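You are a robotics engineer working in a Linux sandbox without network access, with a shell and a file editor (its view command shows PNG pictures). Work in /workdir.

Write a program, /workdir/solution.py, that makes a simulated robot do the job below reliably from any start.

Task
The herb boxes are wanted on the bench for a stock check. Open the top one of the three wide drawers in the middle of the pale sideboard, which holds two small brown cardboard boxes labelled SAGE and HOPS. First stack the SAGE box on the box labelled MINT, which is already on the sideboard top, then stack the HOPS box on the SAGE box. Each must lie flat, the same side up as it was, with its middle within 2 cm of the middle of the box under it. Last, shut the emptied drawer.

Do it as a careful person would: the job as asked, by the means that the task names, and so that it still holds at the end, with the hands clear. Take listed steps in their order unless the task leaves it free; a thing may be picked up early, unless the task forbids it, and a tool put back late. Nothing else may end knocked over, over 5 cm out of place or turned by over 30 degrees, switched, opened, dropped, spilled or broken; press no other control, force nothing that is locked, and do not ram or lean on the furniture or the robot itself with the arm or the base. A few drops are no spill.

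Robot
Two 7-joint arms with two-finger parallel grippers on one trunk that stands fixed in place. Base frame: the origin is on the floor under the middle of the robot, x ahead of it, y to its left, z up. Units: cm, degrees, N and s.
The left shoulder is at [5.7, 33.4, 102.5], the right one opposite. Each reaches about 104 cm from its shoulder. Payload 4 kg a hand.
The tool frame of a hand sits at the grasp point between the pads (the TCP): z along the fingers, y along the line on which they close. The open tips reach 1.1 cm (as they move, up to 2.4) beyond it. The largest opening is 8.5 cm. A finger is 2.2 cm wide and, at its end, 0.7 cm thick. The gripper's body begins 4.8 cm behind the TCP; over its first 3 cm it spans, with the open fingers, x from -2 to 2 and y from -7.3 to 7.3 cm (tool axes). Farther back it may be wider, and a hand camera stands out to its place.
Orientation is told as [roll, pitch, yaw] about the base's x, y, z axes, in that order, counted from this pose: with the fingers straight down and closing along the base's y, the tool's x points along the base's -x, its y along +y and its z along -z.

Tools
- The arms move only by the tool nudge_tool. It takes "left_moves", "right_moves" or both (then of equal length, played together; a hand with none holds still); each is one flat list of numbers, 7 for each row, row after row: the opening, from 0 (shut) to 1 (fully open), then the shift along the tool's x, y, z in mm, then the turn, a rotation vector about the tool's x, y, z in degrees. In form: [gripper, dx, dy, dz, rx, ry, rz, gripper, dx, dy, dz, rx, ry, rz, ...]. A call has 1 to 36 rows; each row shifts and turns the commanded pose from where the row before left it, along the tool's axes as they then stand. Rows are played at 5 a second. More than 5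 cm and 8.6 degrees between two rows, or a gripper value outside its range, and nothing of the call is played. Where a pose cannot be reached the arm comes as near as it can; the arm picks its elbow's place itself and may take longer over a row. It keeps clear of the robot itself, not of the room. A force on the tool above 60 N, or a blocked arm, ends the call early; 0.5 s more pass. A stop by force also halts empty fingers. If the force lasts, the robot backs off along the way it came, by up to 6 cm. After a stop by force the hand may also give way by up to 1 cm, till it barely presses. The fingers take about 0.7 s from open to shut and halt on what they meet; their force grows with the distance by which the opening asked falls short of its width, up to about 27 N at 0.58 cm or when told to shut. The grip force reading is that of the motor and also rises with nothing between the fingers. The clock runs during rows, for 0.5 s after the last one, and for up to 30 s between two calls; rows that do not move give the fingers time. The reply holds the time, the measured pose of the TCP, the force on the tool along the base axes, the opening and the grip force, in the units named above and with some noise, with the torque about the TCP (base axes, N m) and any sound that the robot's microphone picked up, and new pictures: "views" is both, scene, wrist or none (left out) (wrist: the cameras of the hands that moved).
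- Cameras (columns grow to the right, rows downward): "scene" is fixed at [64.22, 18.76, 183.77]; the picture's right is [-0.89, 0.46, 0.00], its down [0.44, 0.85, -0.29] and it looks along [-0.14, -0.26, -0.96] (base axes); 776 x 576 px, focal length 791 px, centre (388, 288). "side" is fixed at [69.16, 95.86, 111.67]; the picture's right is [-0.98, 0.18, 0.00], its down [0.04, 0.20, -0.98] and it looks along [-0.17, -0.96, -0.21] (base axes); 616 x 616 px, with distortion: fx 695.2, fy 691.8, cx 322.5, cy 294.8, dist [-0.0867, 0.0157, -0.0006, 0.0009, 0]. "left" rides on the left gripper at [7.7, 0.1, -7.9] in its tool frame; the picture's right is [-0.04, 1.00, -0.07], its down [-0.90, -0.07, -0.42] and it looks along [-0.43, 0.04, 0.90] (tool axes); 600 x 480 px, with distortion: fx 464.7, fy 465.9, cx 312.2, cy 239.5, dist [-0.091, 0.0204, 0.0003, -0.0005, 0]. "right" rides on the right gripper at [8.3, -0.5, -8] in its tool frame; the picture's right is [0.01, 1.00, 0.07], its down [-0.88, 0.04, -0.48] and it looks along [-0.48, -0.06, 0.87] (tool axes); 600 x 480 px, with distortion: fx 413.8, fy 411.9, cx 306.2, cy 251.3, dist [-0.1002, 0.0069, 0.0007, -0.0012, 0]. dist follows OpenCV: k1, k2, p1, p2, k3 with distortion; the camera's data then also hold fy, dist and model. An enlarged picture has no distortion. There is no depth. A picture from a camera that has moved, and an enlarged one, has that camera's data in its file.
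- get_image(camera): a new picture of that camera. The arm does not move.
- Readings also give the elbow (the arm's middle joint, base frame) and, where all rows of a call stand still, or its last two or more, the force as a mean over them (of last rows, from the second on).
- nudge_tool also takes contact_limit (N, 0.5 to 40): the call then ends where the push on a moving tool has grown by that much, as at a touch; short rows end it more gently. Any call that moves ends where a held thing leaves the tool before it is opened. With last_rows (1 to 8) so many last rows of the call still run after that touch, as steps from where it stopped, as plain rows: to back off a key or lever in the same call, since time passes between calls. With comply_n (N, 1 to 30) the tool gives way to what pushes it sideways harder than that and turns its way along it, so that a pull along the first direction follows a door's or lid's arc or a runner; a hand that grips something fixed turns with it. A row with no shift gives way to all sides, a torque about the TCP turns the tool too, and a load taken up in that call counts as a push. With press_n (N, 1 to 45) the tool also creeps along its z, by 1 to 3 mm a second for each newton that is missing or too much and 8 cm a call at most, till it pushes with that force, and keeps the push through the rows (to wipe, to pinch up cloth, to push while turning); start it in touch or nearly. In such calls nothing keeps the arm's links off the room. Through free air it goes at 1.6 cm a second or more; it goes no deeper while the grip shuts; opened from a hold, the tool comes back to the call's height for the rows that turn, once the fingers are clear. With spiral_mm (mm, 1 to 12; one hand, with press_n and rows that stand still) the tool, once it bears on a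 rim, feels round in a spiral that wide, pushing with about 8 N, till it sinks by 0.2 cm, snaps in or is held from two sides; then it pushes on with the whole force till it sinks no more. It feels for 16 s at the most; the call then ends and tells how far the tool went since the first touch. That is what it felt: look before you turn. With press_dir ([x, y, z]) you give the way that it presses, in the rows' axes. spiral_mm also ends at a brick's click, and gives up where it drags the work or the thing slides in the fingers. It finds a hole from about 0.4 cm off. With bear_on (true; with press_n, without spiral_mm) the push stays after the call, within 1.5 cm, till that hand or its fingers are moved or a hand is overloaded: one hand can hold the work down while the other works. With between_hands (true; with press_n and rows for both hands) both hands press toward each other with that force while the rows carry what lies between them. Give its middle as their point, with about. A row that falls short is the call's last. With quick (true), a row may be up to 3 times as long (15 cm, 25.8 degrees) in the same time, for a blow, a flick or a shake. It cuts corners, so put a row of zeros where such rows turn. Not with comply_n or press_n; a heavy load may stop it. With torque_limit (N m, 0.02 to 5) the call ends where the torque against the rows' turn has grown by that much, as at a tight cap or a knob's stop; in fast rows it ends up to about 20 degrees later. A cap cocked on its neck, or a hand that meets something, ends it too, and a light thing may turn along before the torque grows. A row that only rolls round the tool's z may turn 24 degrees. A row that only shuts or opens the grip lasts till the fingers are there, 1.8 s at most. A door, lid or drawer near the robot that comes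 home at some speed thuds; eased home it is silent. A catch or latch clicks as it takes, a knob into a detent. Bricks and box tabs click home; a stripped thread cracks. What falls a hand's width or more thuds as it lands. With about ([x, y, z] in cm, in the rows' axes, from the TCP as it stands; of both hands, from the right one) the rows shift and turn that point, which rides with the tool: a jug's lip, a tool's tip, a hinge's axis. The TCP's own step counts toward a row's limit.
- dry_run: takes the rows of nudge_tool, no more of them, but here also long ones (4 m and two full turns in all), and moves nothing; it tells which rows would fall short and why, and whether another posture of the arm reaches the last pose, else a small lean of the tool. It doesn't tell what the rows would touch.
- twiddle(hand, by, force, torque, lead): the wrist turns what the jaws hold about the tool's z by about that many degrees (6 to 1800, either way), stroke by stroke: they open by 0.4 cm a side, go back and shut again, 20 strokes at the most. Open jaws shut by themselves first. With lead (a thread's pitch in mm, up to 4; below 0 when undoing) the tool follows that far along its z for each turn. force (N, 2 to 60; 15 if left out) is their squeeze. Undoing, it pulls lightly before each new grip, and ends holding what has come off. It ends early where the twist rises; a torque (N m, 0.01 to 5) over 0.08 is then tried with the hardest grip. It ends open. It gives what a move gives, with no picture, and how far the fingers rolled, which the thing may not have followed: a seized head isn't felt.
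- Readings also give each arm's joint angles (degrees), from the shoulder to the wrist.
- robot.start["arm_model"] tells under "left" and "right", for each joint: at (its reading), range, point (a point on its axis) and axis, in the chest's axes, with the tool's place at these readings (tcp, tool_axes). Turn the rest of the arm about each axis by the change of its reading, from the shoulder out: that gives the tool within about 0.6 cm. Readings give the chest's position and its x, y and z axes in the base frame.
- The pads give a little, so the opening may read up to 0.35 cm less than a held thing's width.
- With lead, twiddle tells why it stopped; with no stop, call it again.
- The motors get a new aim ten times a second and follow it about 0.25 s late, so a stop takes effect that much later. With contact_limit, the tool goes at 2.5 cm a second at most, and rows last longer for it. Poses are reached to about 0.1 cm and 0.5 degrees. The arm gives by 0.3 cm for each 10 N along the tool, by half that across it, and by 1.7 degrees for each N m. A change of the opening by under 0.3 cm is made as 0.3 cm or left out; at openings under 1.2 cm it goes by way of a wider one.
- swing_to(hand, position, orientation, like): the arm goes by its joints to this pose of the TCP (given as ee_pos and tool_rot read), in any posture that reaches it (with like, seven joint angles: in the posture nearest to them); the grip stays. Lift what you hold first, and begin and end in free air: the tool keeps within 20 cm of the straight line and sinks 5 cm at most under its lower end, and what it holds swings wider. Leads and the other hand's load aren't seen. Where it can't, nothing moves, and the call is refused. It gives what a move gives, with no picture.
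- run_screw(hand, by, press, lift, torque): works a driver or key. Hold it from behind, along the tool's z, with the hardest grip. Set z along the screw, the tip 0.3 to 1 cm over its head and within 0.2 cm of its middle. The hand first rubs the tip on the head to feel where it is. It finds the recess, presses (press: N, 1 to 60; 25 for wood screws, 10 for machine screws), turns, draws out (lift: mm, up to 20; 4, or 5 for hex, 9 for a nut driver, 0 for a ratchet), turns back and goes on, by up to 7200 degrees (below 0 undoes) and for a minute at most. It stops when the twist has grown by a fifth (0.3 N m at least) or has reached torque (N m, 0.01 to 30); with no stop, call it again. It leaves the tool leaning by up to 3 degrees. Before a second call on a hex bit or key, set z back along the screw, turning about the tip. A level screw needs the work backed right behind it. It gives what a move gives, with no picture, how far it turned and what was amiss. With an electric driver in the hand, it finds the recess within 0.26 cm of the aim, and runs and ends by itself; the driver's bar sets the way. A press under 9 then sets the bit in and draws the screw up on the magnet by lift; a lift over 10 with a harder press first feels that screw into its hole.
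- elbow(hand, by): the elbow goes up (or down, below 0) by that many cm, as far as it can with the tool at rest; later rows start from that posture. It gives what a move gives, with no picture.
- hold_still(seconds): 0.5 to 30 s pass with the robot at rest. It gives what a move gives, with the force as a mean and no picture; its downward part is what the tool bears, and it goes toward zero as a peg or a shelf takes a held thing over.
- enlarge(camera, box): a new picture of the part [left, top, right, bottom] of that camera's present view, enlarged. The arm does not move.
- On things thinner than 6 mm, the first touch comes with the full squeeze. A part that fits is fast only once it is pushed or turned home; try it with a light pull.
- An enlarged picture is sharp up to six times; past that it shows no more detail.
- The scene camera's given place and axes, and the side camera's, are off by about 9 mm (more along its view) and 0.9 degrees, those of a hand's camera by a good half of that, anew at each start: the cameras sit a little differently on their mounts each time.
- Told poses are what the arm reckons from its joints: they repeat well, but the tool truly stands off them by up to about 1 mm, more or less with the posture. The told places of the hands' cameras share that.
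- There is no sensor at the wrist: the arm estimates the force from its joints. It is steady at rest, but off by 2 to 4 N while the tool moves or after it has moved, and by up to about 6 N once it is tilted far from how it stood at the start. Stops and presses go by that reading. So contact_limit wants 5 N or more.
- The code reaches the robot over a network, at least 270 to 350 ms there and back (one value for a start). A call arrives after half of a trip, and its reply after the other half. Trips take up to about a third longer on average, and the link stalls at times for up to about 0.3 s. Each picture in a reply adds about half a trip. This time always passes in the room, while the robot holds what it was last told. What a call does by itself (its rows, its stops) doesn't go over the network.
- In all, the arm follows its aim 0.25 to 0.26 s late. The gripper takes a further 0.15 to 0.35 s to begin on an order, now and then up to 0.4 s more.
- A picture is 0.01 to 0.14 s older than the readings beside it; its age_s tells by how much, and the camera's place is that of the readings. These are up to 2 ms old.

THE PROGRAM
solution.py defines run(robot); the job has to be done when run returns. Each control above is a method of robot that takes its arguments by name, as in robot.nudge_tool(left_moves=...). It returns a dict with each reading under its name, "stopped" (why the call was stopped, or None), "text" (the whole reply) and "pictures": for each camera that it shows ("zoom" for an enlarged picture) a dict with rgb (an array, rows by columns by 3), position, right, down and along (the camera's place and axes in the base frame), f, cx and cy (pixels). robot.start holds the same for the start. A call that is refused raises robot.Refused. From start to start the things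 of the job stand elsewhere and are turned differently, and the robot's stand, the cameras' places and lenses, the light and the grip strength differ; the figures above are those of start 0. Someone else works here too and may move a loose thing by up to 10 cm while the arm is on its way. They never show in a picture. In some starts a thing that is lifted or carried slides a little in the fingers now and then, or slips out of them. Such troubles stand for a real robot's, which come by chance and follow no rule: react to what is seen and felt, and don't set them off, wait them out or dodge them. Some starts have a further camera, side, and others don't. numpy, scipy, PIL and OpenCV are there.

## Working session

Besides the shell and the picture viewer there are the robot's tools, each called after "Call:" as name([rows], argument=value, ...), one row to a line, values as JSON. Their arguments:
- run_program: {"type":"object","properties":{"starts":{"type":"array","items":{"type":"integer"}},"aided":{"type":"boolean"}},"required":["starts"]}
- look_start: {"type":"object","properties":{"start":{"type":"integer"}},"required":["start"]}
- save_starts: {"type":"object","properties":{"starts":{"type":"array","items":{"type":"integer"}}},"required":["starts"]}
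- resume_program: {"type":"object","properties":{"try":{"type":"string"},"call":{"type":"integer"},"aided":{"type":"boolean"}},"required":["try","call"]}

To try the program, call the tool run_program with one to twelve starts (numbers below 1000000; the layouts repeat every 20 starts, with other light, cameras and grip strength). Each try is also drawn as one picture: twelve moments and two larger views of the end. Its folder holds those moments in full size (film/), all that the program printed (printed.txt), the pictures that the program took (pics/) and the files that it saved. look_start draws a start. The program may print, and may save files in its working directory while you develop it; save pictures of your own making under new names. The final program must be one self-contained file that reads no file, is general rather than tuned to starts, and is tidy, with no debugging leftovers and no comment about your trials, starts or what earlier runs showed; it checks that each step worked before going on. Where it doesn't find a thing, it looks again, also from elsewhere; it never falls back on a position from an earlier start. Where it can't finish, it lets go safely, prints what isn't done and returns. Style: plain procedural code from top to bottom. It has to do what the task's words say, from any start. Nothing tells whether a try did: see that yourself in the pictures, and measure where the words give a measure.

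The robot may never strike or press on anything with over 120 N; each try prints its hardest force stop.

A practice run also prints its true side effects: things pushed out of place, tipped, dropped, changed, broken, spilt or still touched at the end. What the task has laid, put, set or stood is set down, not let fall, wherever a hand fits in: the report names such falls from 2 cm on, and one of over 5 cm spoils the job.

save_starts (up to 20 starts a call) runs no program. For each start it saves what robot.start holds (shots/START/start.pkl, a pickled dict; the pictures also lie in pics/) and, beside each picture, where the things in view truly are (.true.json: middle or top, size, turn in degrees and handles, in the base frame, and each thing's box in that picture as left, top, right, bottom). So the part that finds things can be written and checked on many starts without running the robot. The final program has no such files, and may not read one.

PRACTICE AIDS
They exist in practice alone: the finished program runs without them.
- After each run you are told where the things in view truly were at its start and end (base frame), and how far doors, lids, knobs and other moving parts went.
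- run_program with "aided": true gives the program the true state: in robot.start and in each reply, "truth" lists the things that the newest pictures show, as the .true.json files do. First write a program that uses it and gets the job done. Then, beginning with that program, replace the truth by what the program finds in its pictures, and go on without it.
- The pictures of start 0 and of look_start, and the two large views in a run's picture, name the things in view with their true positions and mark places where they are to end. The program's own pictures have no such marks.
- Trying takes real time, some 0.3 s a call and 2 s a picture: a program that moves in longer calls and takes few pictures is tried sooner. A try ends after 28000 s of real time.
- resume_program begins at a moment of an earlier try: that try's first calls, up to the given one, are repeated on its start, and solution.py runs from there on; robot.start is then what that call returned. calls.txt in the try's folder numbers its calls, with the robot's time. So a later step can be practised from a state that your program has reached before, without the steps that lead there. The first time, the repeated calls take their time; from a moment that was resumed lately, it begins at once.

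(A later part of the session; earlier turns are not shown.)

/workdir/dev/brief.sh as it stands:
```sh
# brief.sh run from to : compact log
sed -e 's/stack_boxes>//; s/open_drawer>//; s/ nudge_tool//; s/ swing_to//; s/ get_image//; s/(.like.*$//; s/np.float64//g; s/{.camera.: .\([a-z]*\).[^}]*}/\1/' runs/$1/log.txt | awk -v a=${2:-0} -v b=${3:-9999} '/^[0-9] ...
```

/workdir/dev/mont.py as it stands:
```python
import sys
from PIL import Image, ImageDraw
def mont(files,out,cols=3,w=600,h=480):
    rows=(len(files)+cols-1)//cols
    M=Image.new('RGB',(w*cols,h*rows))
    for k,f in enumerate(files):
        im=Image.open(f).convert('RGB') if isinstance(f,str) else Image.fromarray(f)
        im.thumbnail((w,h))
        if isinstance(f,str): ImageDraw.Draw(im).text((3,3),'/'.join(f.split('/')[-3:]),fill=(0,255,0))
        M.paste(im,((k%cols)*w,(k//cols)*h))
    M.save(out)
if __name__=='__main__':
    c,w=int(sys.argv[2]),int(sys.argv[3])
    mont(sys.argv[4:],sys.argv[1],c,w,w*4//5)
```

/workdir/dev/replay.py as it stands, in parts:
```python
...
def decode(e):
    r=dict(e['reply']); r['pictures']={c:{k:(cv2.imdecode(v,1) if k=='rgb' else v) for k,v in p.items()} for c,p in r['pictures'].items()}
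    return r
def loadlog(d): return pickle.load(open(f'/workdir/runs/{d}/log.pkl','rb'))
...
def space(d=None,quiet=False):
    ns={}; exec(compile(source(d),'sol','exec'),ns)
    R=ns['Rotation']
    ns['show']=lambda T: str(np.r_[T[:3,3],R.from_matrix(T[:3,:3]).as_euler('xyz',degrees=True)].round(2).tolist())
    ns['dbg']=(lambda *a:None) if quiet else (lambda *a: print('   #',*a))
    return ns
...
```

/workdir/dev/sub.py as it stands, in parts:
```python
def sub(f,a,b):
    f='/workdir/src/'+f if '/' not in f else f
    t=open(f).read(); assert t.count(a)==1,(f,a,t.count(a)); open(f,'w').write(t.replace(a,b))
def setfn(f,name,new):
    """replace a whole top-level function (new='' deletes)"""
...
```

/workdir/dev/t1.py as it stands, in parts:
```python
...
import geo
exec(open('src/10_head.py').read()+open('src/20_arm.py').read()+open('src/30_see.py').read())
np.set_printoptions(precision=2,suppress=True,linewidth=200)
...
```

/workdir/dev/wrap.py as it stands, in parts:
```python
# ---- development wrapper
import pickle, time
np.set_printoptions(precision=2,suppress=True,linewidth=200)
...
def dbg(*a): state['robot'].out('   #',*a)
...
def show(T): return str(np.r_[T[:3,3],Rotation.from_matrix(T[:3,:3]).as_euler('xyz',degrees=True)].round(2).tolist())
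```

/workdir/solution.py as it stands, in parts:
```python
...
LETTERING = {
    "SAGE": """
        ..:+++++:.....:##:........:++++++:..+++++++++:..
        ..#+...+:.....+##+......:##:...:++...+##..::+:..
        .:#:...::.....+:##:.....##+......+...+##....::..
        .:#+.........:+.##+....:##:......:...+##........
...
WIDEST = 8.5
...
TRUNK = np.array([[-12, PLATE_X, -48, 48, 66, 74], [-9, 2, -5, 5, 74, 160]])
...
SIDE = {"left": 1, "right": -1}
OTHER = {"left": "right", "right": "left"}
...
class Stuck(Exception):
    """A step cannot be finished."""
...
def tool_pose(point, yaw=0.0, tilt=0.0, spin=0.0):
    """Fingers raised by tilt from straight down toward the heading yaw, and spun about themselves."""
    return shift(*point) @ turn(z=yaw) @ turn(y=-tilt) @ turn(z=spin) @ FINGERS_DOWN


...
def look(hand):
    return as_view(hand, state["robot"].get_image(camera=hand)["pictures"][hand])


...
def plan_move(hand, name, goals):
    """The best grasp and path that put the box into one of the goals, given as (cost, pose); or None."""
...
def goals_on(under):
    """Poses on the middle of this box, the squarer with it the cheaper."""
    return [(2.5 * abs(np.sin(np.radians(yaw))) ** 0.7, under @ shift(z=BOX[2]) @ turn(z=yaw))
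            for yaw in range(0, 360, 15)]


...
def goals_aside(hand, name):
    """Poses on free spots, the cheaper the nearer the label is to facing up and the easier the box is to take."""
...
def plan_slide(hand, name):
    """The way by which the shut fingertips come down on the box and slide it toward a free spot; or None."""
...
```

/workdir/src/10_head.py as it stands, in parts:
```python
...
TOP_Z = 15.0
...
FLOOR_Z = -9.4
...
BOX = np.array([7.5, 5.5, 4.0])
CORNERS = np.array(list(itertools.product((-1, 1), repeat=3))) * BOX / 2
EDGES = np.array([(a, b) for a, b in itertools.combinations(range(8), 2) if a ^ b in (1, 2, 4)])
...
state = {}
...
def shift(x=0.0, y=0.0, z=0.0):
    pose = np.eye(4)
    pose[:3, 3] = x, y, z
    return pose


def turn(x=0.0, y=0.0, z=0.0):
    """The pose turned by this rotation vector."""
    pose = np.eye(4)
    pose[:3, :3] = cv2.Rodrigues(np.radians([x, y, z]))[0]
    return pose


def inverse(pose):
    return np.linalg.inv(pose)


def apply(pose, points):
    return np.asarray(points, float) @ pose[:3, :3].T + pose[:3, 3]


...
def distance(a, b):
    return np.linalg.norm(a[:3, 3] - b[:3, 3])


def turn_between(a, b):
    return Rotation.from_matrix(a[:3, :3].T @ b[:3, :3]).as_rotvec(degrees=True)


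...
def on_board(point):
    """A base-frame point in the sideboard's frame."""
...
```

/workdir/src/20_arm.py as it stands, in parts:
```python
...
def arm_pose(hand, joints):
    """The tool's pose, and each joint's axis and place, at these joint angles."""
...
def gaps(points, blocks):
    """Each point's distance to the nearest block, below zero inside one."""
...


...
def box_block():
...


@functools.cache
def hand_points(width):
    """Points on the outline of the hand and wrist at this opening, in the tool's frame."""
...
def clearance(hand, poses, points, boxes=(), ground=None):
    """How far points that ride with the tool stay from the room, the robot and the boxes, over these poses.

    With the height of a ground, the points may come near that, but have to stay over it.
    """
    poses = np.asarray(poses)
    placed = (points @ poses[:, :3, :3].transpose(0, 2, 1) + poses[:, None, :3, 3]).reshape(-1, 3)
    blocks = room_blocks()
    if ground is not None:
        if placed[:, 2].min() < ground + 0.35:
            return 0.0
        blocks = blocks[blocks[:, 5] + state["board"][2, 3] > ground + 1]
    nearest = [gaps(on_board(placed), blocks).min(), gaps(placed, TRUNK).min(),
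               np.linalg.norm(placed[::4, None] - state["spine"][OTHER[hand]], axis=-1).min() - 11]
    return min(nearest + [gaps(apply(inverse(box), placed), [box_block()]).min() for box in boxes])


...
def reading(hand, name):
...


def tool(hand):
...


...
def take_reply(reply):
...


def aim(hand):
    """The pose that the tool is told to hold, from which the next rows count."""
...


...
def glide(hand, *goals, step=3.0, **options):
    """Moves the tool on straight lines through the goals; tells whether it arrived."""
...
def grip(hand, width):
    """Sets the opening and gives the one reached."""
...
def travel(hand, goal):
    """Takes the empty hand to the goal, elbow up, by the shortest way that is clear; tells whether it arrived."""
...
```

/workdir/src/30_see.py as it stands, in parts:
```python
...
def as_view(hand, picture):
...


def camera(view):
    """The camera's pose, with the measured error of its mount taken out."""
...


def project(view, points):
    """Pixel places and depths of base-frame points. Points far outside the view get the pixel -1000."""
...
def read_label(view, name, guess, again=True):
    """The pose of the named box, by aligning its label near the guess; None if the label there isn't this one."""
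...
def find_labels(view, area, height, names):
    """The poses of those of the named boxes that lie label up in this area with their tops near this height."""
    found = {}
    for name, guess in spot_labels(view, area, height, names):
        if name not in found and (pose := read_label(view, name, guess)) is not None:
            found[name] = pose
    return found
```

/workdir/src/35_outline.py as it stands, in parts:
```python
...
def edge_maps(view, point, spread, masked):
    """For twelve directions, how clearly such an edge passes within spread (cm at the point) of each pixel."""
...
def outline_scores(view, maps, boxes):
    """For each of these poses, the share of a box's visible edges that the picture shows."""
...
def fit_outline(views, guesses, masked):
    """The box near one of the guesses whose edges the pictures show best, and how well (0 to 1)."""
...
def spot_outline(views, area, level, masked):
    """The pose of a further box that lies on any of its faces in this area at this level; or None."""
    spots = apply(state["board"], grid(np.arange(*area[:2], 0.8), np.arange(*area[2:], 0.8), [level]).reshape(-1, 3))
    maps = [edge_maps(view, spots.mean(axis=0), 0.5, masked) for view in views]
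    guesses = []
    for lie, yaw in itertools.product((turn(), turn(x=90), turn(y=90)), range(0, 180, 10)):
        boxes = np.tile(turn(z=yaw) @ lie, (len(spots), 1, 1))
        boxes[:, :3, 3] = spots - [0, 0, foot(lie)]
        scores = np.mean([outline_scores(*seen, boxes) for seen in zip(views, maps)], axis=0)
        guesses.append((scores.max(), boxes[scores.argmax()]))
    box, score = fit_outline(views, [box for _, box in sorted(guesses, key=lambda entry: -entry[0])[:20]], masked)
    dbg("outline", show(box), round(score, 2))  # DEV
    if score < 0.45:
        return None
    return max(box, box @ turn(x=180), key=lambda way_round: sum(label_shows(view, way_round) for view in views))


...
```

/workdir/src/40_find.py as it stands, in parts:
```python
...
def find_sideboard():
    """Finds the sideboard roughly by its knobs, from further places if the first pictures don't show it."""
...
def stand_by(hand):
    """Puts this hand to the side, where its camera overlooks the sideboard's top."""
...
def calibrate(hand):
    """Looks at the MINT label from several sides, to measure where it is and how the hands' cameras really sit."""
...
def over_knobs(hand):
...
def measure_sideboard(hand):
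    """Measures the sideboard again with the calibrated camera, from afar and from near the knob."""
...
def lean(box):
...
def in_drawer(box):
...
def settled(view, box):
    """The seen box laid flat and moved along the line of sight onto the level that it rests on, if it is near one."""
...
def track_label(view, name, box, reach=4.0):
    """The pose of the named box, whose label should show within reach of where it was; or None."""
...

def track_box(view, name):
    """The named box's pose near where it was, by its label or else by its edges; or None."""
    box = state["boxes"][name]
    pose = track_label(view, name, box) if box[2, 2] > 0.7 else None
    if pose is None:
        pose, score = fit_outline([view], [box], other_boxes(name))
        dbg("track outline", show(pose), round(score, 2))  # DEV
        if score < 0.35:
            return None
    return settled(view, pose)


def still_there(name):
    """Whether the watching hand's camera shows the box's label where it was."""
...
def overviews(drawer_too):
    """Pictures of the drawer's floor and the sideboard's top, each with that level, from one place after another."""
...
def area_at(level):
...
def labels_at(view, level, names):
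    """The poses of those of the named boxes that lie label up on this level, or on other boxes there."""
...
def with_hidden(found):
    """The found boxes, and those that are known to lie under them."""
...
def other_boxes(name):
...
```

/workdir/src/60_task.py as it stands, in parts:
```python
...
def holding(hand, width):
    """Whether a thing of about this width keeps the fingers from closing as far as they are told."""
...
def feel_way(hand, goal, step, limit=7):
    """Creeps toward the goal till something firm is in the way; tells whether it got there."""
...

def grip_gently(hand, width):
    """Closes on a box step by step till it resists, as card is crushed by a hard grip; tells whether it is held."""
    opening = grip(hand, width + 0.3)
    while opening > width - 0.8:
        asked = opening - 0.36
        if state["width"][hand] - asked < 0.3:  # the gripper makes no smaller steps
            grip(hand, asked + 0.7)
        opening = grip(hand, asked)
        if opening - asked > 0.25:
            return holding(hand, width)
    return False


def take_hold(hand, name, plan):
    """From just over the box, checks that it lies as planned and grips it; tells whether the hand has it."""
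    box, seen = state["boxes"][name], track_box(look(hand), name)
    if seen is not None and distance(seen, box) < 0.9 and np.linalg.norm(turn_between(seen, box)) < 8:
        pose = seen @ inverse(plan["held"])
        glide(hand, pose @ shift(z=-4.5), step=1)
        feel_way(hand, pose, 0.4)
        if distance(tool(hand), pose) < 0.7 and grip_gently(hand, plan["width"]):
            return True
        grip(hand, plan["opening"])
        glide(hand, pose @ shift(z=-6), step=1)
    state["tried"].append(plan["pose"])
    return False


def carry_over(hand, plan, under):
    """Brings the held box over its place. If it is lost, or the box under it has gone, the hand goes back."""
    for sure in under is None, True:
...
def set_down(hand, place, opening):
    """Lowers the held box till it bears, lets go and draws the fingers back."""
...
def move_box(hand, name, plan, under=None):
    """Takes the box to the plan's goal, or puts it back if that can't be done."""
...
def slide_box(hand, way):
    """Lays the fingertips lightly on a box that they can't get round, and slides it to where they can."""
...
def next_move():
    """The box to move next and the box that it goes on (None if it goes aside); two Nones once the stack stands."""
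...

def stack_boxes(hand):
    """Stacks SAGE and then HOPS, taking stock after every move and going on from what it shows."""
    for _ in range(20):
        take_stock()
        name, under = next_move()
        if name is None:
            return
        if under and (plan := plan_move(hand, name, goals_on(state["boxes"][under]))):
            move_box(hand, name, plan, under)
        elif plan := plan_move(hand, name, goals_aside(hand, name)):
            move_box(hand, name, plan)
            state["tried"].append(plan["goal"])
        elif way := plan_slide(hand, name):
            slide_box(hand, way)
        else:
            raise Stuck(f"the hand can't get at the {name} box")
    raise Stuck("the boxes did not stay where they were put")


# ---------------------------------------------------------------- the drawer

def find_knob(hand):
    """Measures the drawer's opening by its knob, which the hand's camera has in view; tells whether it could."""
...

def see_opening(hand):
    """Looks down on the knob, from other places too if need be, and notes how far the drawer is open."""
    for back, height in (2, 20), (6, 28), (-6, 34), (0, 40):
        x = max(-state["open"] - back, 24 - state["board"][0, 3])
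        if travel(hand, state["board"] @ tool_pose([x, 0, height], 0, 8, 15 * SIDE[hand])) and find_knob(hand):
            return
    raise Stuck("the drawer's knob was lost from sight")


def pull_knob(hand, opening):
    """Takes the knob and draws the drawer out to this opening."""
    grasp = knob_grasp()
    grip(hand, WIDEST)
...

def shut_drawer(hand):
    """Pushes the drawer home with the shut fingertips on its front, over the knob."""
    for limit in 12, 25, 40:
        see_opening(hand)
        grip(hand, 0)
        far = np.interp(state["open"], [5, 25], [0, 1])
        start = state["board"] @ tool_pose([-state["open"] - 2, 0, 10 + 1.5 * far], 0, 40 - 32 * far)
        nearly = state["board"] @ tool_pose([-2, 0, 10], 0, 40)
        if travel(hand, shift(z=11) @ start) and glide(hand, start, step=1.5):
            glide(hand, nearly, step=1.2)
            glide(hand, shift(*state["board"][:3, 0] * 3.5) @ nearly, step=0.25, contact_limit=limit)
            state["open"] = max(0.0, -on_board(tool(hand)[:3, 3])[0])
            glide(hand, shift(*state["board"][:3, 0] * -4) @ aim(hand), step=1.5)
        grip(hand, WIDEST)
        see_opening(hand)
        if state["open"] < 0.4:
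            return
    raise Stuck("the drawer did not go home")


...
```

Call:
run_program(starts=[40], aided=true)

```text
start 40: the program ran to its end; ended at 773 s after 213 calls; force stops 0; side effects: herb sage tipped; picture: runs/013_start40/film.png
truly, at the start (base frame, cm): top sideboard drawer middle [85.3, -6.0, 67.3], slid to 0.0 (shut 0.0, open 34.8); dried herb box middle [80.0, -2.0, 87.6], turned -135.0 degrees; left hot plate heat dial middle [75.4, -28.4, 90.0], turned to 210.0 degrees (shut 210.0, open 0.0)
truly, at the end (base frame, cm): top sideboard drawer middle [52.1, -5.6, 67.3], slid to 33.19 (shut 0.0, open 34.8); dried herb box middle [72.9, -8.8, 89.4], turned -150.0 degrees; dried herb box middle [80.0, -2.0, 87.6], turned -135.0 degrees; dried herb box middle [64.4, -4.4, 63.2], turned -178.0 degrees; left hot plate heat dial middle [75.4, -28.4, 90.0], turned to 210.0 degrees (shut 210.0, open 0.0); hot plate middle [89.4, -40.0, 89.9], turned -91.0 degrees; copper pan middle [101.1, 18.9, 89.1], turned 62.0 degrees; hot plate cord middle [109.1, -15.4, 87.9]; right hot plate heat dial middle [75.1, -51.4, 90.0], turned to 210.0 degrees (shut 210.0, open 0.0)
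truly, parts that move: top sideboard drawer slides from 0 (shut) to 348 (open) mm: 0 at the start, 0 to 331.9 on the way, 331.9 at the end; left hot plate heat dial turns from 210 (shut) to 0 (open) degrees: 210 at the start, 210 to 210 on the way, 210 at the end; caps drawer slides from 0 (shut) to 125 (open) mm: 0 at the start, 0 to 0 on the way, 0 at the end; middle sideboard drawer slides from 0 (shut) to 348 (open) mm: 0 at the start, 0 to 0 on the way, 0 at the end; left sideboard door turns from 0 (shut) to 108 (open) degrees: 0 at the start, 0 to 0 on the way, 0 at the end; right hot plate heat dial turns from 210 (shut) to 0 (open) degrees: 210 at the start, 210 to 210 on the way, 210 at the end
solution.py:1534: UserWarning: Gimbal lock detected. Setting third angle to zero since it is not possible to uniquely determine all angles.
  plan=plan_move(hand,name,goals)
solution.py:1474: UserWarning: Gimbal lock detected. Setting third angle to zero since it is not possible to uniquely determine all angles.
  stack_boxes(hand)
Not done: the boxes did not stay where they were put
```

```bash
cd /workdir && sed -i 's/^import pickle, time/import pickle, time, warnings; warnings.filterwarnings("ignore","Gimbal")/' dev/wrap.py; bash dev/brief.sh 013_start40 30 999 215 | grep -E "# |take_hold>look|STOP" | head -40
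```

```text
 # knob 33.01583649955319 [33.15] [ 0.29 -0.09] 0.8648911319669932
 # TUMBLE down -9.4
 # stock {'HOPS': '[64.17, -4.22, 62.75, 0.0, 0.0, -177.95]', 'SAGE': '[52.73, 4.03, 62.75, 0.0, 0.0, 76.91]', 'MINT': '[80.21, -1.8, 87.15, 0.0, 0.0, -134.69]'}
 # plan SAGE ((14.61), (5.5), (8.1), '[52.65, 3.69, 64.05, 180.0, 30.0, -103.09]', 'held', '[0.35, 0.0, 1.31, -180.0, -30.0, -180.0]', 'goal', '[72.97, -8.72, 88.9, -138.44, 90.0, 0.0]')
42 move_box>take_hold>look right [33.19, ([52.9, 3.9, 63.2], 77.0, 0), ([80.0, -2.0, 87.6], -135.0, 0), ([64.4, -4.4, 63.2], -178.0, 0)]
 # track SAGE right [52.89, 4.15, 62.68, -0.16, 0.39, 76.87] [0.05 0.97 0.22 0.2 ]
54 move_box>set_down>feel_way>glide right {'contact_limit': 7} t 154.2 [71.94, -7.89, 89.75] [0.0, 60.4, 138.5] F [0.1, -3.2, 3.1] w 5.32 14.3 q [ 58 64 35 64 36 55 -106] ('STOP', 'stopped in row 13 (right hand): th
55 move_box>set_down>feel_way>glide right {'contact_limit': 7} t 155.9 [71.97, -7.9, 89.77] [-0.1, 60.0, 138.3] F [0.3, -2.5, 3.2] w 5.32 14.5 q [ 58 64 34 64 36 55 -106] ('STOP', 'stopped in row 4 (right hand): the
 # plan SAGE None
 # plan SAGE None
 # plan SAGE None
 # SURVEY [72.97, -8.72, 88.9, -138.44, 90.0, 0.0]
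 # RECOVER
 # stock {'HOPS': '[64.15, -4.22, 62.75, 0.0, 0.0, -177.89]', 'MINT': '[80.22, -1.84, 87.15, 0.0, 0.0, -134.76]', 'SAGE': '[70.96, -7.85, 87.17, 25.94, 9.41, 112.25]'}
 # plan SAGE ((8.06), (7.5), 8.5, '[70.18, -7.97, 88.3, 170.57, -4.0, 22.92]', 'held', '[0.69, 0.0, 1.21, -150.0, 0.0, -90.0]', 'goal', '[80.22, -1.84, 91.15, 0.0, 0.0, 90.24]')
79 stack_boxes>move_box>take_hold>look right [33.19, ([72.9, -8.8, 89.4], -150.0, 90), ([80.0, -2.0, 87.6], -135.0, 0), ([64.4, -4.4, 63.2], -178.0, 0)]
 # track SAGE right None [ 0.98 -0.21 -0.1 0.08]
 # track outline [71.17, -10.02, 89.21, 48.77, 24.14, 143.8] 0.41
 # stock {'HOPS': '[64.16, -4.2, 62.75, -0.0, 0.0, -177.87]', 'MINT': '[80.21, -1.81, 87.15, 0.0, 0.0, -134.73]', 'SAGE': '[70.9, -7.7, 87.29, 26.24, 9.29, 112.15]'}
 # plan SAGE ((9.54), (7.5), 8.5, '[71.17, -7.32, 88.84, 168.86, -33.26, 28.31]', 'held', '[-1.21, -0.0, 1.08, -120.0, 0.0, -90.0]', 'goal', '[80.21, -1.81, 91.15, 0.0, 0.0, 60.27]')
86 stack_boxes>move_box>take_hold>look right [33.19, ([72.9, -8.8, 89.4], -150.0, 90), ([80.0, -2.0, 87.6], -135.0, 0), ([64.4, -4.4, 63.2], -178.0, 0)]
 # track SAGE right None [ 0.97 0.09 0.07 -0.05]
 # track outline [72.23, -9.05, 88.95, 3.52, 0.57, 89.14] 0.47
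 # stock {'HOPS': '[64.17, -4.22, 62.75, 0.0, 0.0, -177.92]', 'MINT': '[80.22, -1.82, 87.15, 0.0, 0.0, -134.69]', 'SAGE': '[70.97, -7.85, 87.17, 25.88, 9.53, 112.23]'}
 # plan SAGE ((10.09), (7.5), 8.5, '[70.18, -7.97, 88.3, 170.45, -4.07, 22.91]', 'held', '[0.69, 0.0, 1.21, -150.0, 0.0, -90.0]', 'goal', '[80.22, -1.82, 91.15, 0.0, 0.0, 90.31]')
93 stack_boxes>move_box>take_hold>look right [33.19, ([72.9, -8.8, 89.4], -150.0, 90), ([80.0, -2.0, 87.6], -135.0, 0), ([64.4, -4.4, 63.2], -178.0, 0)]
 # track SAGE right None [ 0.98 -0.19 -0.09 0.07]
 # track outline [71.21, -8.77, 89.27, 15.4, -9.11, 131.29] 0.43
 # stock {'HOPS': '[64.17, -4.21, 62.75, 0.0, 0.0, -177.88]', 'MINT': '[80.2, -1.8, 87.15, 0.0, 0.0, -134.56]', 'SAGE': '[71.01, -7.94, 87.08, 25.82, 9.58, 112.29]'}
 # plan SAGE ((9.85), (7.5), 8.5, '[72.18, -7.3, 87.97, 170.4, -4.12, 22.99]', 'held', '[-1.39, 0.0, 0.81, -150.0, 0.0, -90.0]', 'goal', '[80.2, -1.8, 91.15, 0.0, 0.0, 105.44]')
100 stack_boxes>move_box>take_hold>look right [33.19, ([72.9, -8.8, 89.4], -150.0, 90), ([80.0, -2.0, 87.6], -135.0, 0)]
 # track SAGE right None [ 1. -0. -0.07 -0.05]
 # track outline [70.24, -10.45, 87.84, 28.59, -11.62, 127.69] 0.4
 # stock {'HOPS': '[64.15, -4.24, 62.75, 0.0, 0.0, -177.91]', 'MINT': '[80.23, -1.82, 87.15, 0.0, 0.0, -134.65]', 'SAGE': '[70.93, -7.75, 87.25, 25.99, 9.34, 112.2]'}
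 # plan SAGE ((9.9), (7.5), 8.5, '[70.14, -7.86, 88.39, -170.14, 18.75, -154.6]', 'held', '[-0.35, 0.0, 1.34, -135.0, 0.0, 90.0]', 'goal', '[80.23, -1.82, 91.15, 0.0, 0.0, 75.35]')
107 stack_boxes>move_box>take_hold>look right [33.19, ([72.9, -8.8, 89.4], -150.0, 90), ([80.0, -2.0, 87.6], -135.0, 0), ([64.4, -4.4, 63.2], -178.0, 0)]
 # track SAGE right None [ 0.95 0.37 0.07 -0.06]
 # track outline [69.39, -8.3, 88.46, 50.32, 5.1, 85.27] 0.31
 # stock {'HOPS': '[64.16, -4.22, 62.75, 0.0, 0.0, -177.89]', 'MINT': '[80.21, -1.82, 87.15, 0.0, 0.0, -134.75]', 'SAGE': '[70.9, -7.73, 87.27, 26.2, 9.26, 112.18]'}
 # plan SAGE ((11.59), (7.5), 8.5, '[71.18, -7.34, 88.82, 168.9, -33.31, 28.33]', 'held', '[-1.21, 0.0, 1.08, -120.0, 0.0, -90.0]', 'goal', '[80.21, -1.82, 91.15, 0.0, 0.0, 60.25]')
```

```bash
cd /workdir && cat > dev/survey.py <<'E'
import sys,pickle,warnings,os; os.environ['OMP_NUM_THREADS']=os.environ['OPENBLAS_NUM_THREADS']='1'; sys.path.insert(0,'/workdir/dev'); warnings.simplefilter('ignore')
from replay import *
from mont import mont
ns=space(); globals().update(ns)
def load(d):
    s=pickle.load(open(f'/workdir/runs/{d}/survey.pkl','rb')); state.clear(); state.update(s)
    V=[]
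    for e in loadlog(d):
        if e['n']>s['n'] and e['reply']['pictures']:
            p=decode(e)['pictures']; v=as_view(e['kw']['camera'],list(p.values())[0]); v['who']=e['who']; v['n']=e['n']; v['truth']=[o for o in e['reply'].get('truth') or [] if 'herb' in o['name']]; V.append(v)
    return V
def draw(v,boxes,crop=None):
    im=cv2.resize(np.ascontiguousarray(v['rgb']),None,fx=2,fy=2,interpolation=cv2.INTER_CUBIC)
    for b,c in zip(boxes,[(0,255,0),(255,0,0),(0,0,255)]):
        if b is None: continue
        P=project(v,apply(b,CORNERS))[0]*2+.5
        if P.min()>-900:
            for a,k in EDGES:
                for t in np.linspace(0,1,7): cv2.circle(im,tuple((P[a]+(P[k]-P[a])*t).round().astype(int).tolist()),1,c,-1)
    if crop:
        c,dp=project(v,boxes[0][:3,3]); h=int(crop*v['focal'][0]/max(dp,8)*2); im=cv2.getRectSubPix(im,(2*h,2*h),tuple(np.clip(c*2,0,1100).tolist())); im=cv2.resize(im,(400,400))
    return im
E
cat > /tmp/k.py <<'E'
import sys; sys.path.insert(0,'/workdir/dev')
from survey import *
V=load('013_start40'); print([(v['n'],v['who'][-25:]) for v in V[:14]])
T=state['boxes']['SAGE']; F=shift(70.96,-7.85,87.17); F[:3,:3]=Rotation.from_euler('xyz',[25.94,9.41,112.25],degrees=True).as_matrix()
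H=[v for v in V if 'take_hold' in v['who']]
mont([draw(v,[T],10) for v in [V[1],V[3],V[4],V[6],V[7],H[0],H[1],H[4]]],'/tmp/m.png',4,400,400)
E
python3 /tmp/k.py
```

```text
[(60, 'tack_boxes>overviews>look'), (61, 'es>overviews>look_closely'), (63, 'tack_boxes>overviews>look'), (65, 'tack_boxes>overviews>look'), (67, 'tack_boxes>overviews>look'), (69, 'tack_boxes>overviews>look'), (71, 'tack_boxes>overviews>look'), (73, 'tack_boxes>overviews>look'), (75, 'take_stock>overviews>look'), (76, 'ck>overviews>look_closely'), (79, 's>move_box>take_hold>look'), (82, 'take_stock>overviews>look'), (83, 'ck>overviews>look_closely'), (86, 's>move_box>take_hold>look')]
```

View /tmp/m.png

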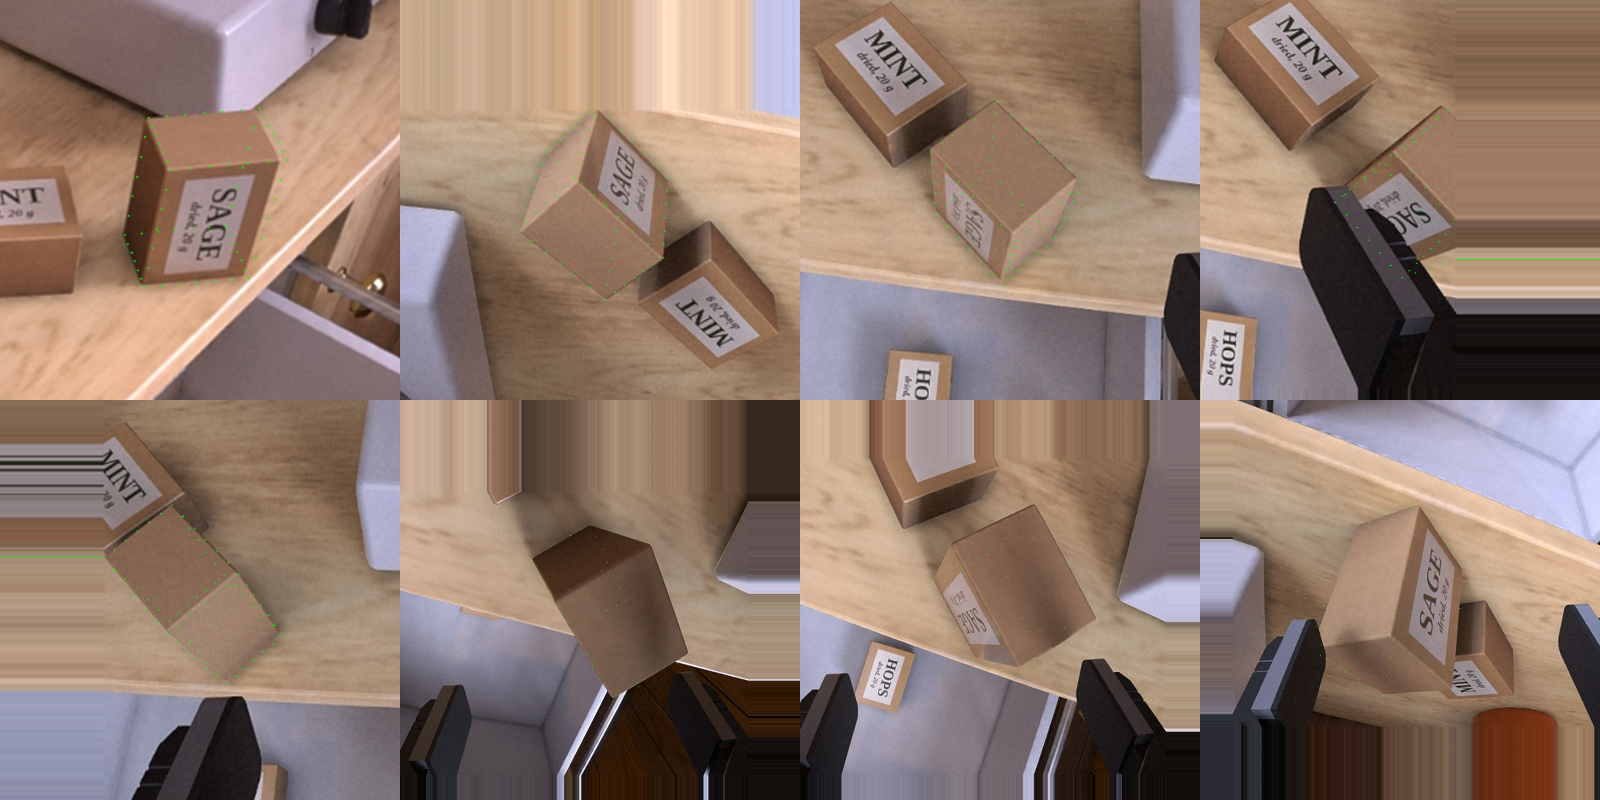

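```bash
cd /workdir && cat > /tmp/e.py <<'E'
import sys; sys.path.insert(0,'/workdir/dev')
from sub import *
sub('30_see.py','''            found[name] = pose
    return found
''','''            found[name] = pose if lean(pose) < 9 else truly_tilted(view, name, pose)
    return found


def truly_tilted(view, name, box):
    """Of the two tilts at which a label looks nearly the same, the box's pose whose edges the picture shows."""
    middle = apply(box, [0, 0, BOX[2] / 2])
    sight = middle - camera(view)[:3, 3]
    mirrored = shift(*middle) @ turn(*180 * sight / np.linalg.norm(sight)) @ shift(*-middle) @ box @ turn(z=180)
    poses = np.array([pose for guess in (box, mirrored) if (pose := read_label(view, name, guess)) is not None] or [box])
    return poses[outline_scores(view, edge_maps(view, middle, 0.25, []), poses).argmax()]
''')
setfn('40_find.py','track_box','''
def track_box(view, name):
    """The named box's pose near where it was, by its label or else by its edges; or None."""
    box = state["boxes"][name]
    if apply(inverse(box), camera(view)[:3, 3])[2] > BOX[2]:
        for guess in box, box @ turn(z=180):
            if (pose := track_label(view, name, guess)) is not None:
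                return settled(view, pose)
    pose, score = fit_outline([view], [box], [])
    dbg("track outline", show(pose), round(score, 2))  # DEV
    return settled(view, pose) if score > 0.35 else None
''')
E
python3 /tmp/e.py; cat > dev/evalsurvey.py <<'E'
import sys; sys.path.insert(0,'/workdir/dev')
from survey import *
import time
ns['dbg']=lambda *a: state.__setitem__('msg',a)
def err(a,b):
    if a is None: return None
    ang=min(np.linalg.norm(turn_between(a@s,b)) for s in (turn(),turn(z=180)))
    return round(float(distance(a,b)),1),round(float(ang))
for d in sys.argv[1:]:
    V=load(d); T=state['boxes']['SAGE']; S=[v for v in V if 'take_stock' not in v['who'] and 'overviews' in v['who']]
    level=FLOOR_Z if in_drawer(T) else TOP_Z
    print(d,len(S),level,T[2,:3],on_board(T[:3,3]),[(o['centre'],o['tilt']) for o in S[1]['truth'] if o['tilt']>5],T[:3,3])
    idx=[0,2,5] if level==FLOOR_Z else [1,3,4,6,7]
    idx=[i for i in idx if i<len(S)]
    print('  labels',[err(labels_at(S[i],level,['SAGE']).get('SAGE'),T) for i in idx])
    for a,b in zip(idx,idx[1:]):
        t=time.time(); p=spot_outline([S[a],S[b]],area_at(level),level,other_boxes('SAGE'))
        print('  pair',a,b,err(p,T),state['msg'][2],'true',round(fit_outline([S[a],S[b]],[T],other_boxes('SAGE'))[1],2),round(time.time()-t,1))
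    other=TOP_Z if level==FLOOR_Z else FLOOR_Z; idx=[i for i in ([0,2,5] if other==FLOOR_Z else [1,3,4,6,7]) if i<len(S)]
    neg=[]
    for a,b in zip(idx,idx[1:]): spot_outline([S[a],S[b]],area_at(other),other,other_boxes('SAGE')); neg.append(float(state['msg'][2]))
    print('  false',neg)
E
python3 dev/evalsurvey.py 013_start40; bash dev/brief.sh 013_start40 44 53 150 | grep -o "w [0-9.]* [0-9.]*" | tr '\n' ';'; bash dev/build.sh dev/tumble.py
```

```text
013_start40 8 15.0 [-1.  0.  0.] [ 5.1  -3.04 18.75] [([72.9, -8.8, 89.4], 90)] [72.97 -8.72 88.9 ]
  labels [(0.4, 0), None, None, None, None]
  pair 1 3 (0.2, 0) 0.69 true 0.69 13.2
  pair 3 4 (0.3, 0) 0.57 true 0.57 13.3
  pair 4 6 (0.4, 1) 0.49 true 0.49 13.3
  pair 6 7 None 0.43 true 0.43 13.8
  false [0.27, 0.31]
w 8.12 0.0;w 5.84 0.1;w 5.52 0.0;w 5.36 9.1;w 5.68 0.0;w 5.32 14.4;w 5.32 14.4;w 5.32 14.4;w 5.32 14.9;w 5.32 14.1;1553 solution.py
```

```bash
cd /workdir && cat > /tmp/e.py <<'E'
import sys; sys.path.insert(0,'/workdir/dev')
from sub import *
setfn('60_task.py','grip_gently','''
def grip_gently(hand, width):
    """Closes on a box step by step till it resists, as card is crushed by a hard grip; tells whether it is held."""
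    opening = grip(hand, width + 0.3)
    for _ in range(4):
        opening = grip(hand, opening - 0.36)
        if reading(hand, "grasp_force") > 1:
            break
    if reading(hand, "grasp_force") < 8:
        grip(hand, opening + 0.35)  # the gripper makes no small steps
        grip(hand, opening - 0.33)
    return holding(hand, width)
''')
setfn('60_task.py','take_hold','''
def take_hold(hand, name, plan):
    """From just over the box, checks that it lies as planned and grips it; tells whether the hand has it."""
    box, seen = state["boxes"][name], track_box(look(hand), name)
    if seen is not None and (distance(seen, box) > 0.9 or np.linalg.norm(turn_between(seen, box)) > 8):
        state["close_up"] = {name: seen}
    elif seen is not None:
        pose = seen @ inverse(plan["held"])
        glide(hand, pose @ shift(z=-4.5), step=1)
        feel_way(hand, pose, 0.4)
        if distance(tool(hand), pose) < 0.7 and grip_gently(hand, plan["width"]):
            return True
        grip(hand, plan["opening"])
        glide(hand, pose @ shift(z=-6), step=1)
    state["tried"].append(plan["pose"])
    return False
''')
setfn('40_find.py','take_stock','''
def take_stock(skip=0):
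    """Brings the poses of all three boxes up to date, leaving out so many of the usual views; tells if it could."""
    labelled, views = state.pop("close_up", {}), {FLOOR_Z: [], TOP_Z: []}
    for view, level in itertools.islice(overviews(drawer_too=True), skip, None):
        views[level].append(view)
        missing = [name for name in LETTERING if name not in labelled]
        labelled.update({name: settled(view, box) for name, box in labels_at(view, level, missing).items()})
        found = with_hidden(labelled)
        while len(found) < 3 and len(views[level]) > 1:
            box = spot_outline(views[level][-2:], area_at(level), level, found.values())
            if box is None:
                break
            found[next(name for name in LETTERING if name not in found)] = settled(view, box)
        if len(found) == 3:
            dbg("stock", {n: show(b) for n, b in found.items()})  # DEV
            state["boxes"] = found
            return True
    return False
''')
sub('35_outline.py','if score < 0.45:','if score < 0.42:')
setfn('60_task.py','stack_boxes','''
def stack_boxes(hand):
    """Stacks SAGE and then HOPS, taking stock after every move and going on from what it shows."""
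    for _ in range(24):
        from_elsewhere = len(state["tried"]) % 4 == 3 and take_stock(skip=2)
        if not from_elsewhere and not take_stock():
            raise Stuck("a box was not found")
        name, under = next_move()
        if name is None:
            return
        if under and (plan := plan_move(hand, name, goals_on(state["boxes"][under]))):
            move_box(hand, name, plan, under)
        elif plan := plan_move(hand, name, goals_aside(hand, name)):
            move_box(hand, name, plan)
            state["tried"].append(plan["goal"])
        elif way := plan_slide(hand, name):
            slide_box(hand, way)
        else:
            raise Stuck(f"the hand can't get at the {name} box")
    raise Stuck("the boxes did not stay where they were put")
''')
setfn('60_task.py','see_opening','''
def see_opening(hand):
    """Looks down on the knob, from other places too if need be, and notes how far the drawer is open."""
    for back, height in (2, 20), (7, 22), (10, 30), (-6, 34), (0, 40):
        x = max(-state["open"] - back, 24 - state["board"][0, 3])
        goal = state["board"] @ tool_pose([x, 0, height], 0, 8, 15 * SIDE[hand])
        if gap_to_boxes(apply(goal, hand_points(WIDEST)), state["boxes"].values()) < 3.5:
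            continue
        if travel(hand, goal) and find_knob(hand):
            return
    raise Stuck("the drawer's knob was lost from sight")
''')
sub('20_arm.py','''    nearest = [gaps(on_board(placed), blocks).min(), gaps(placed, TRUNK).min(),
               np.linalg.norm(placed[::4, None] - state["spine"][OTHER[hand]], axis=-1).min() - 11]
    return min(nearest + [gaps(apply(inverse(box), placed), [box_block()]).min() for box in boxes])
''','''    return min(gaps(on_board(placed), blocks).min(), gaps(placed, TRUNK).min(), gap_to_boxes(placed, boxes),
               np.linalg.norm(placed[::4, None] - state["spine"][OTHER[hand]], axis=-1).min() - 11)
''')
sub('20_arm.py','''@functools.cache
''','''def gap_to_boxes(points, boxes):
    return min((gaps(apply(inverse(box), points), [box_block()]).min() for box in boxes), default=np.inf)


@functools.cache
''')
setfn('60_task.py','shut_drawer','''
def push_front(hand, limit):
    """Pushes the drawer home with the shut fingertips on its front, to one side if the stack stands near the edge."""
    board, far = state["board"], np.interp(state["open"], [5, 25], [0, 1])
    ends = {y: apply(board @ tool_pose([1, y, 10], 0, 40), hand_points(0)) for y in SIDE[hand] * np.array([0, -12, 12])}
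    aside = max(ends, key=lambda y: min(2.5, gap_to_boxes(ends[y], state["boxes"].values())))
    start = board @ tool_pose([-state["open"] - 2, aside, 10 + 1.5 * far], 0, 40 - 32 * far)
    nearly = board @ tool_pose([-2, aside, 10], 0, 40)
    grip(hand, 0)
    if travel(hand, shift(*board[:3, 0] * -8 * (1 - far)) @ shift(z=11) @ start) and glide(hand, start, step=1.5):
        glide(hand, nearly, step=1.2)
        glide(hand, shift(*board[:3, 0] * 4) @ nearly, step=0.25, contact_limit=limit)
        state["open"] = max(0.0, -on_board(tool(hand)[:3, 3])[0])
        glide(hand, shift(*board[:3, 0] * -7) @ aim(hand), step=1.5)
    grip(hand, WIDEST)


def shut_drawer(hand):
    """Shuts the drawer, pushing more firmly for as long as the knob shows that it isn't home."""
    see_opening(hand)
    for limit in 12, 25, 40:
        push_front(hand, limit)
        see_opening(hand)
        if state["open"] < 0.4:
            return
    raise Stuck("the drawer did not go home")
''')
setfn('60_task.py','run','''
# ---------------------------------------------------------------- the job

def wake_up(robot):
    state.clear()
    state.update(robot=robot, start=robot.start, boxes={}, tried=[], aim={}, spine={}, shoulder={}, lens={}, bracket={},
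                 width=dict.fromkeys(SIDE, WIDEST), mount=dict.fromkeys(SIDE, np.eye(4)))
    take_reply(robot.start)
    for hand in SIDE:
        joints = arm_pose(hand, np.zeros(7))[2]
        state["shoulder"][hand] = np.r_[joints[0, :2], joints[1, 2]]
        state["lens"][hand] = as_view(hand, robot.start["pictures"][hand])
        state["bracket"][hand] = inverse(tool(hand)) @ state["lens"][hand]["told"]


def get_ready():
    """Measures the place, and gives the work to the arm that has the best reach; the other one watches."""
    find_sideboard()
    dbg("board", show(state["board"]), state["open"])  # DEV
    knob = state["board"][:3, 3]
    hand = state["hand"] = min(SIDE, key=lambda side: abs(np.linalg.norm(knob - state["shoulder"][side]) - 72))
    stand_by(OTHER[hand])
    calibrate(hand)
    dbg("mint", show(state["boxes"]["MINT"]))  # DEV
    measure_sideboard(hand)
    dbg("board", show(state["board"]), state["open"])  # DEV
    return hand


def withdraw(hand):
    """Sets down a box that the hand may still hold, and takes the hand clear."""
    if any(holding(hand, width) for width in BOX):
        set_down(hand, shift(z=-40) @ aim(hand), WIDEST)
    travel(hand, over_knobs(hand))


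def run(robot):
    steps = [("opening the drawer", open_drawer), ("stacking SAGE and HOPS on MINT", stack_boxes),
             ("shutting the drawer", shut_drawer)]
    done = 0
    wake_up(robot)
    try:
        hand = get_ready()
        for _ in range(2):
            for _, step in steps:
                step(hand)
                done += 1
            if still_there("HOPS"):
                print("Done: SAGE is on MINT, HOPS is on SAGE and the drawer is shut.")
                break
            done = 0
        else:
            raise Stuck("the stack was not seen standing once the drawer was shut")
    except (Stuck, robot.Refused) as reason:
        print(f"Not done: {', '.join(name for name, _ in steps[done:])} ({reason}).")
    if "hand" in state:
        withdraw(state["hand"])
''')
E
python3 /tmp/e.py; bash dev/build.sh dev/tumble.py; python3 -m pyflakes solution.py 2>&1 | head
```

```text
1601 solution.py
python3.13: No module named pyflakes
```

Call:
run_program(starts=[40], aided=true)

```text
start 40: the program ran to its end; ended at 474 s after 159 calls; force stops 0; side effects: none; picture: runs/014_start40/film.png
truly, at the start (base frame, cm): top sideboard drawer middle [85.3, -6.0, 67.3], slid to 0.0 (shut 0.0, open 34.8); dried herb box middle [80.0, -2.0, 87.6], turned -135.0 degrees; left hot plate heat dial middle [75.4, -28.4, 90.0], turned to 210.0 degrees (shut 210.0, open 0.0)
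truly, at the end (base frame, cm): top sideboard drawer middle [85.3, -6.0, 67.3], slid to -0.0 (shut 0.0, open 34.8); dried herb box middle [80.1, -2.1, 91.6], turned 45.0 degrees; dried herb box middle [80.1, -2.0, 87.6], turned -135.0 degrees; dried herb box middle [80.0, -1.9, 95.6], turned -135.0 degrees; left hot plate heat dial middle [75.4, -28.4, 90.0], turned to 210.0 degrees (shut 210.0, open 0.0)
truly, parts that move: top sideboard drawer slides from 0 (shut) to 348 (open) mm: 0 at the start, 0 to 330.5 on the way, -0 at the end; left hot plate heat dial turns from 210 (shut) to 0 (open) degrees: 210 at the start, 210 to 210 on the way, 210 at the end; middle sideboard drawer slides from 0 (shut) to 348 (open) mm: 0 at the start, 0 to 0 on the way, 0 at the end; left sideboard door turns from 0 (shut) to 108 (open) degrees: 0 at the start, 0 to 0 on the way, 0 at the end; right hot plate heat dial turns from 210 (shut) to 0 (open) degrees: 210 at the start, 210 to 210 on the way, 210 at the end; corks drawer slides from 0 (shut) to 125 (open) mm: 0 at the start, 0 to 0 on the way, 0 at the end; caps drawer slides from 0 (shut) to 125 (open) mm: 0 at the start, 0 to 0 on the way, 0 at the end
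Done: SAGE is on MINT, HOPS is on SAGE and the drawer is shut.
```

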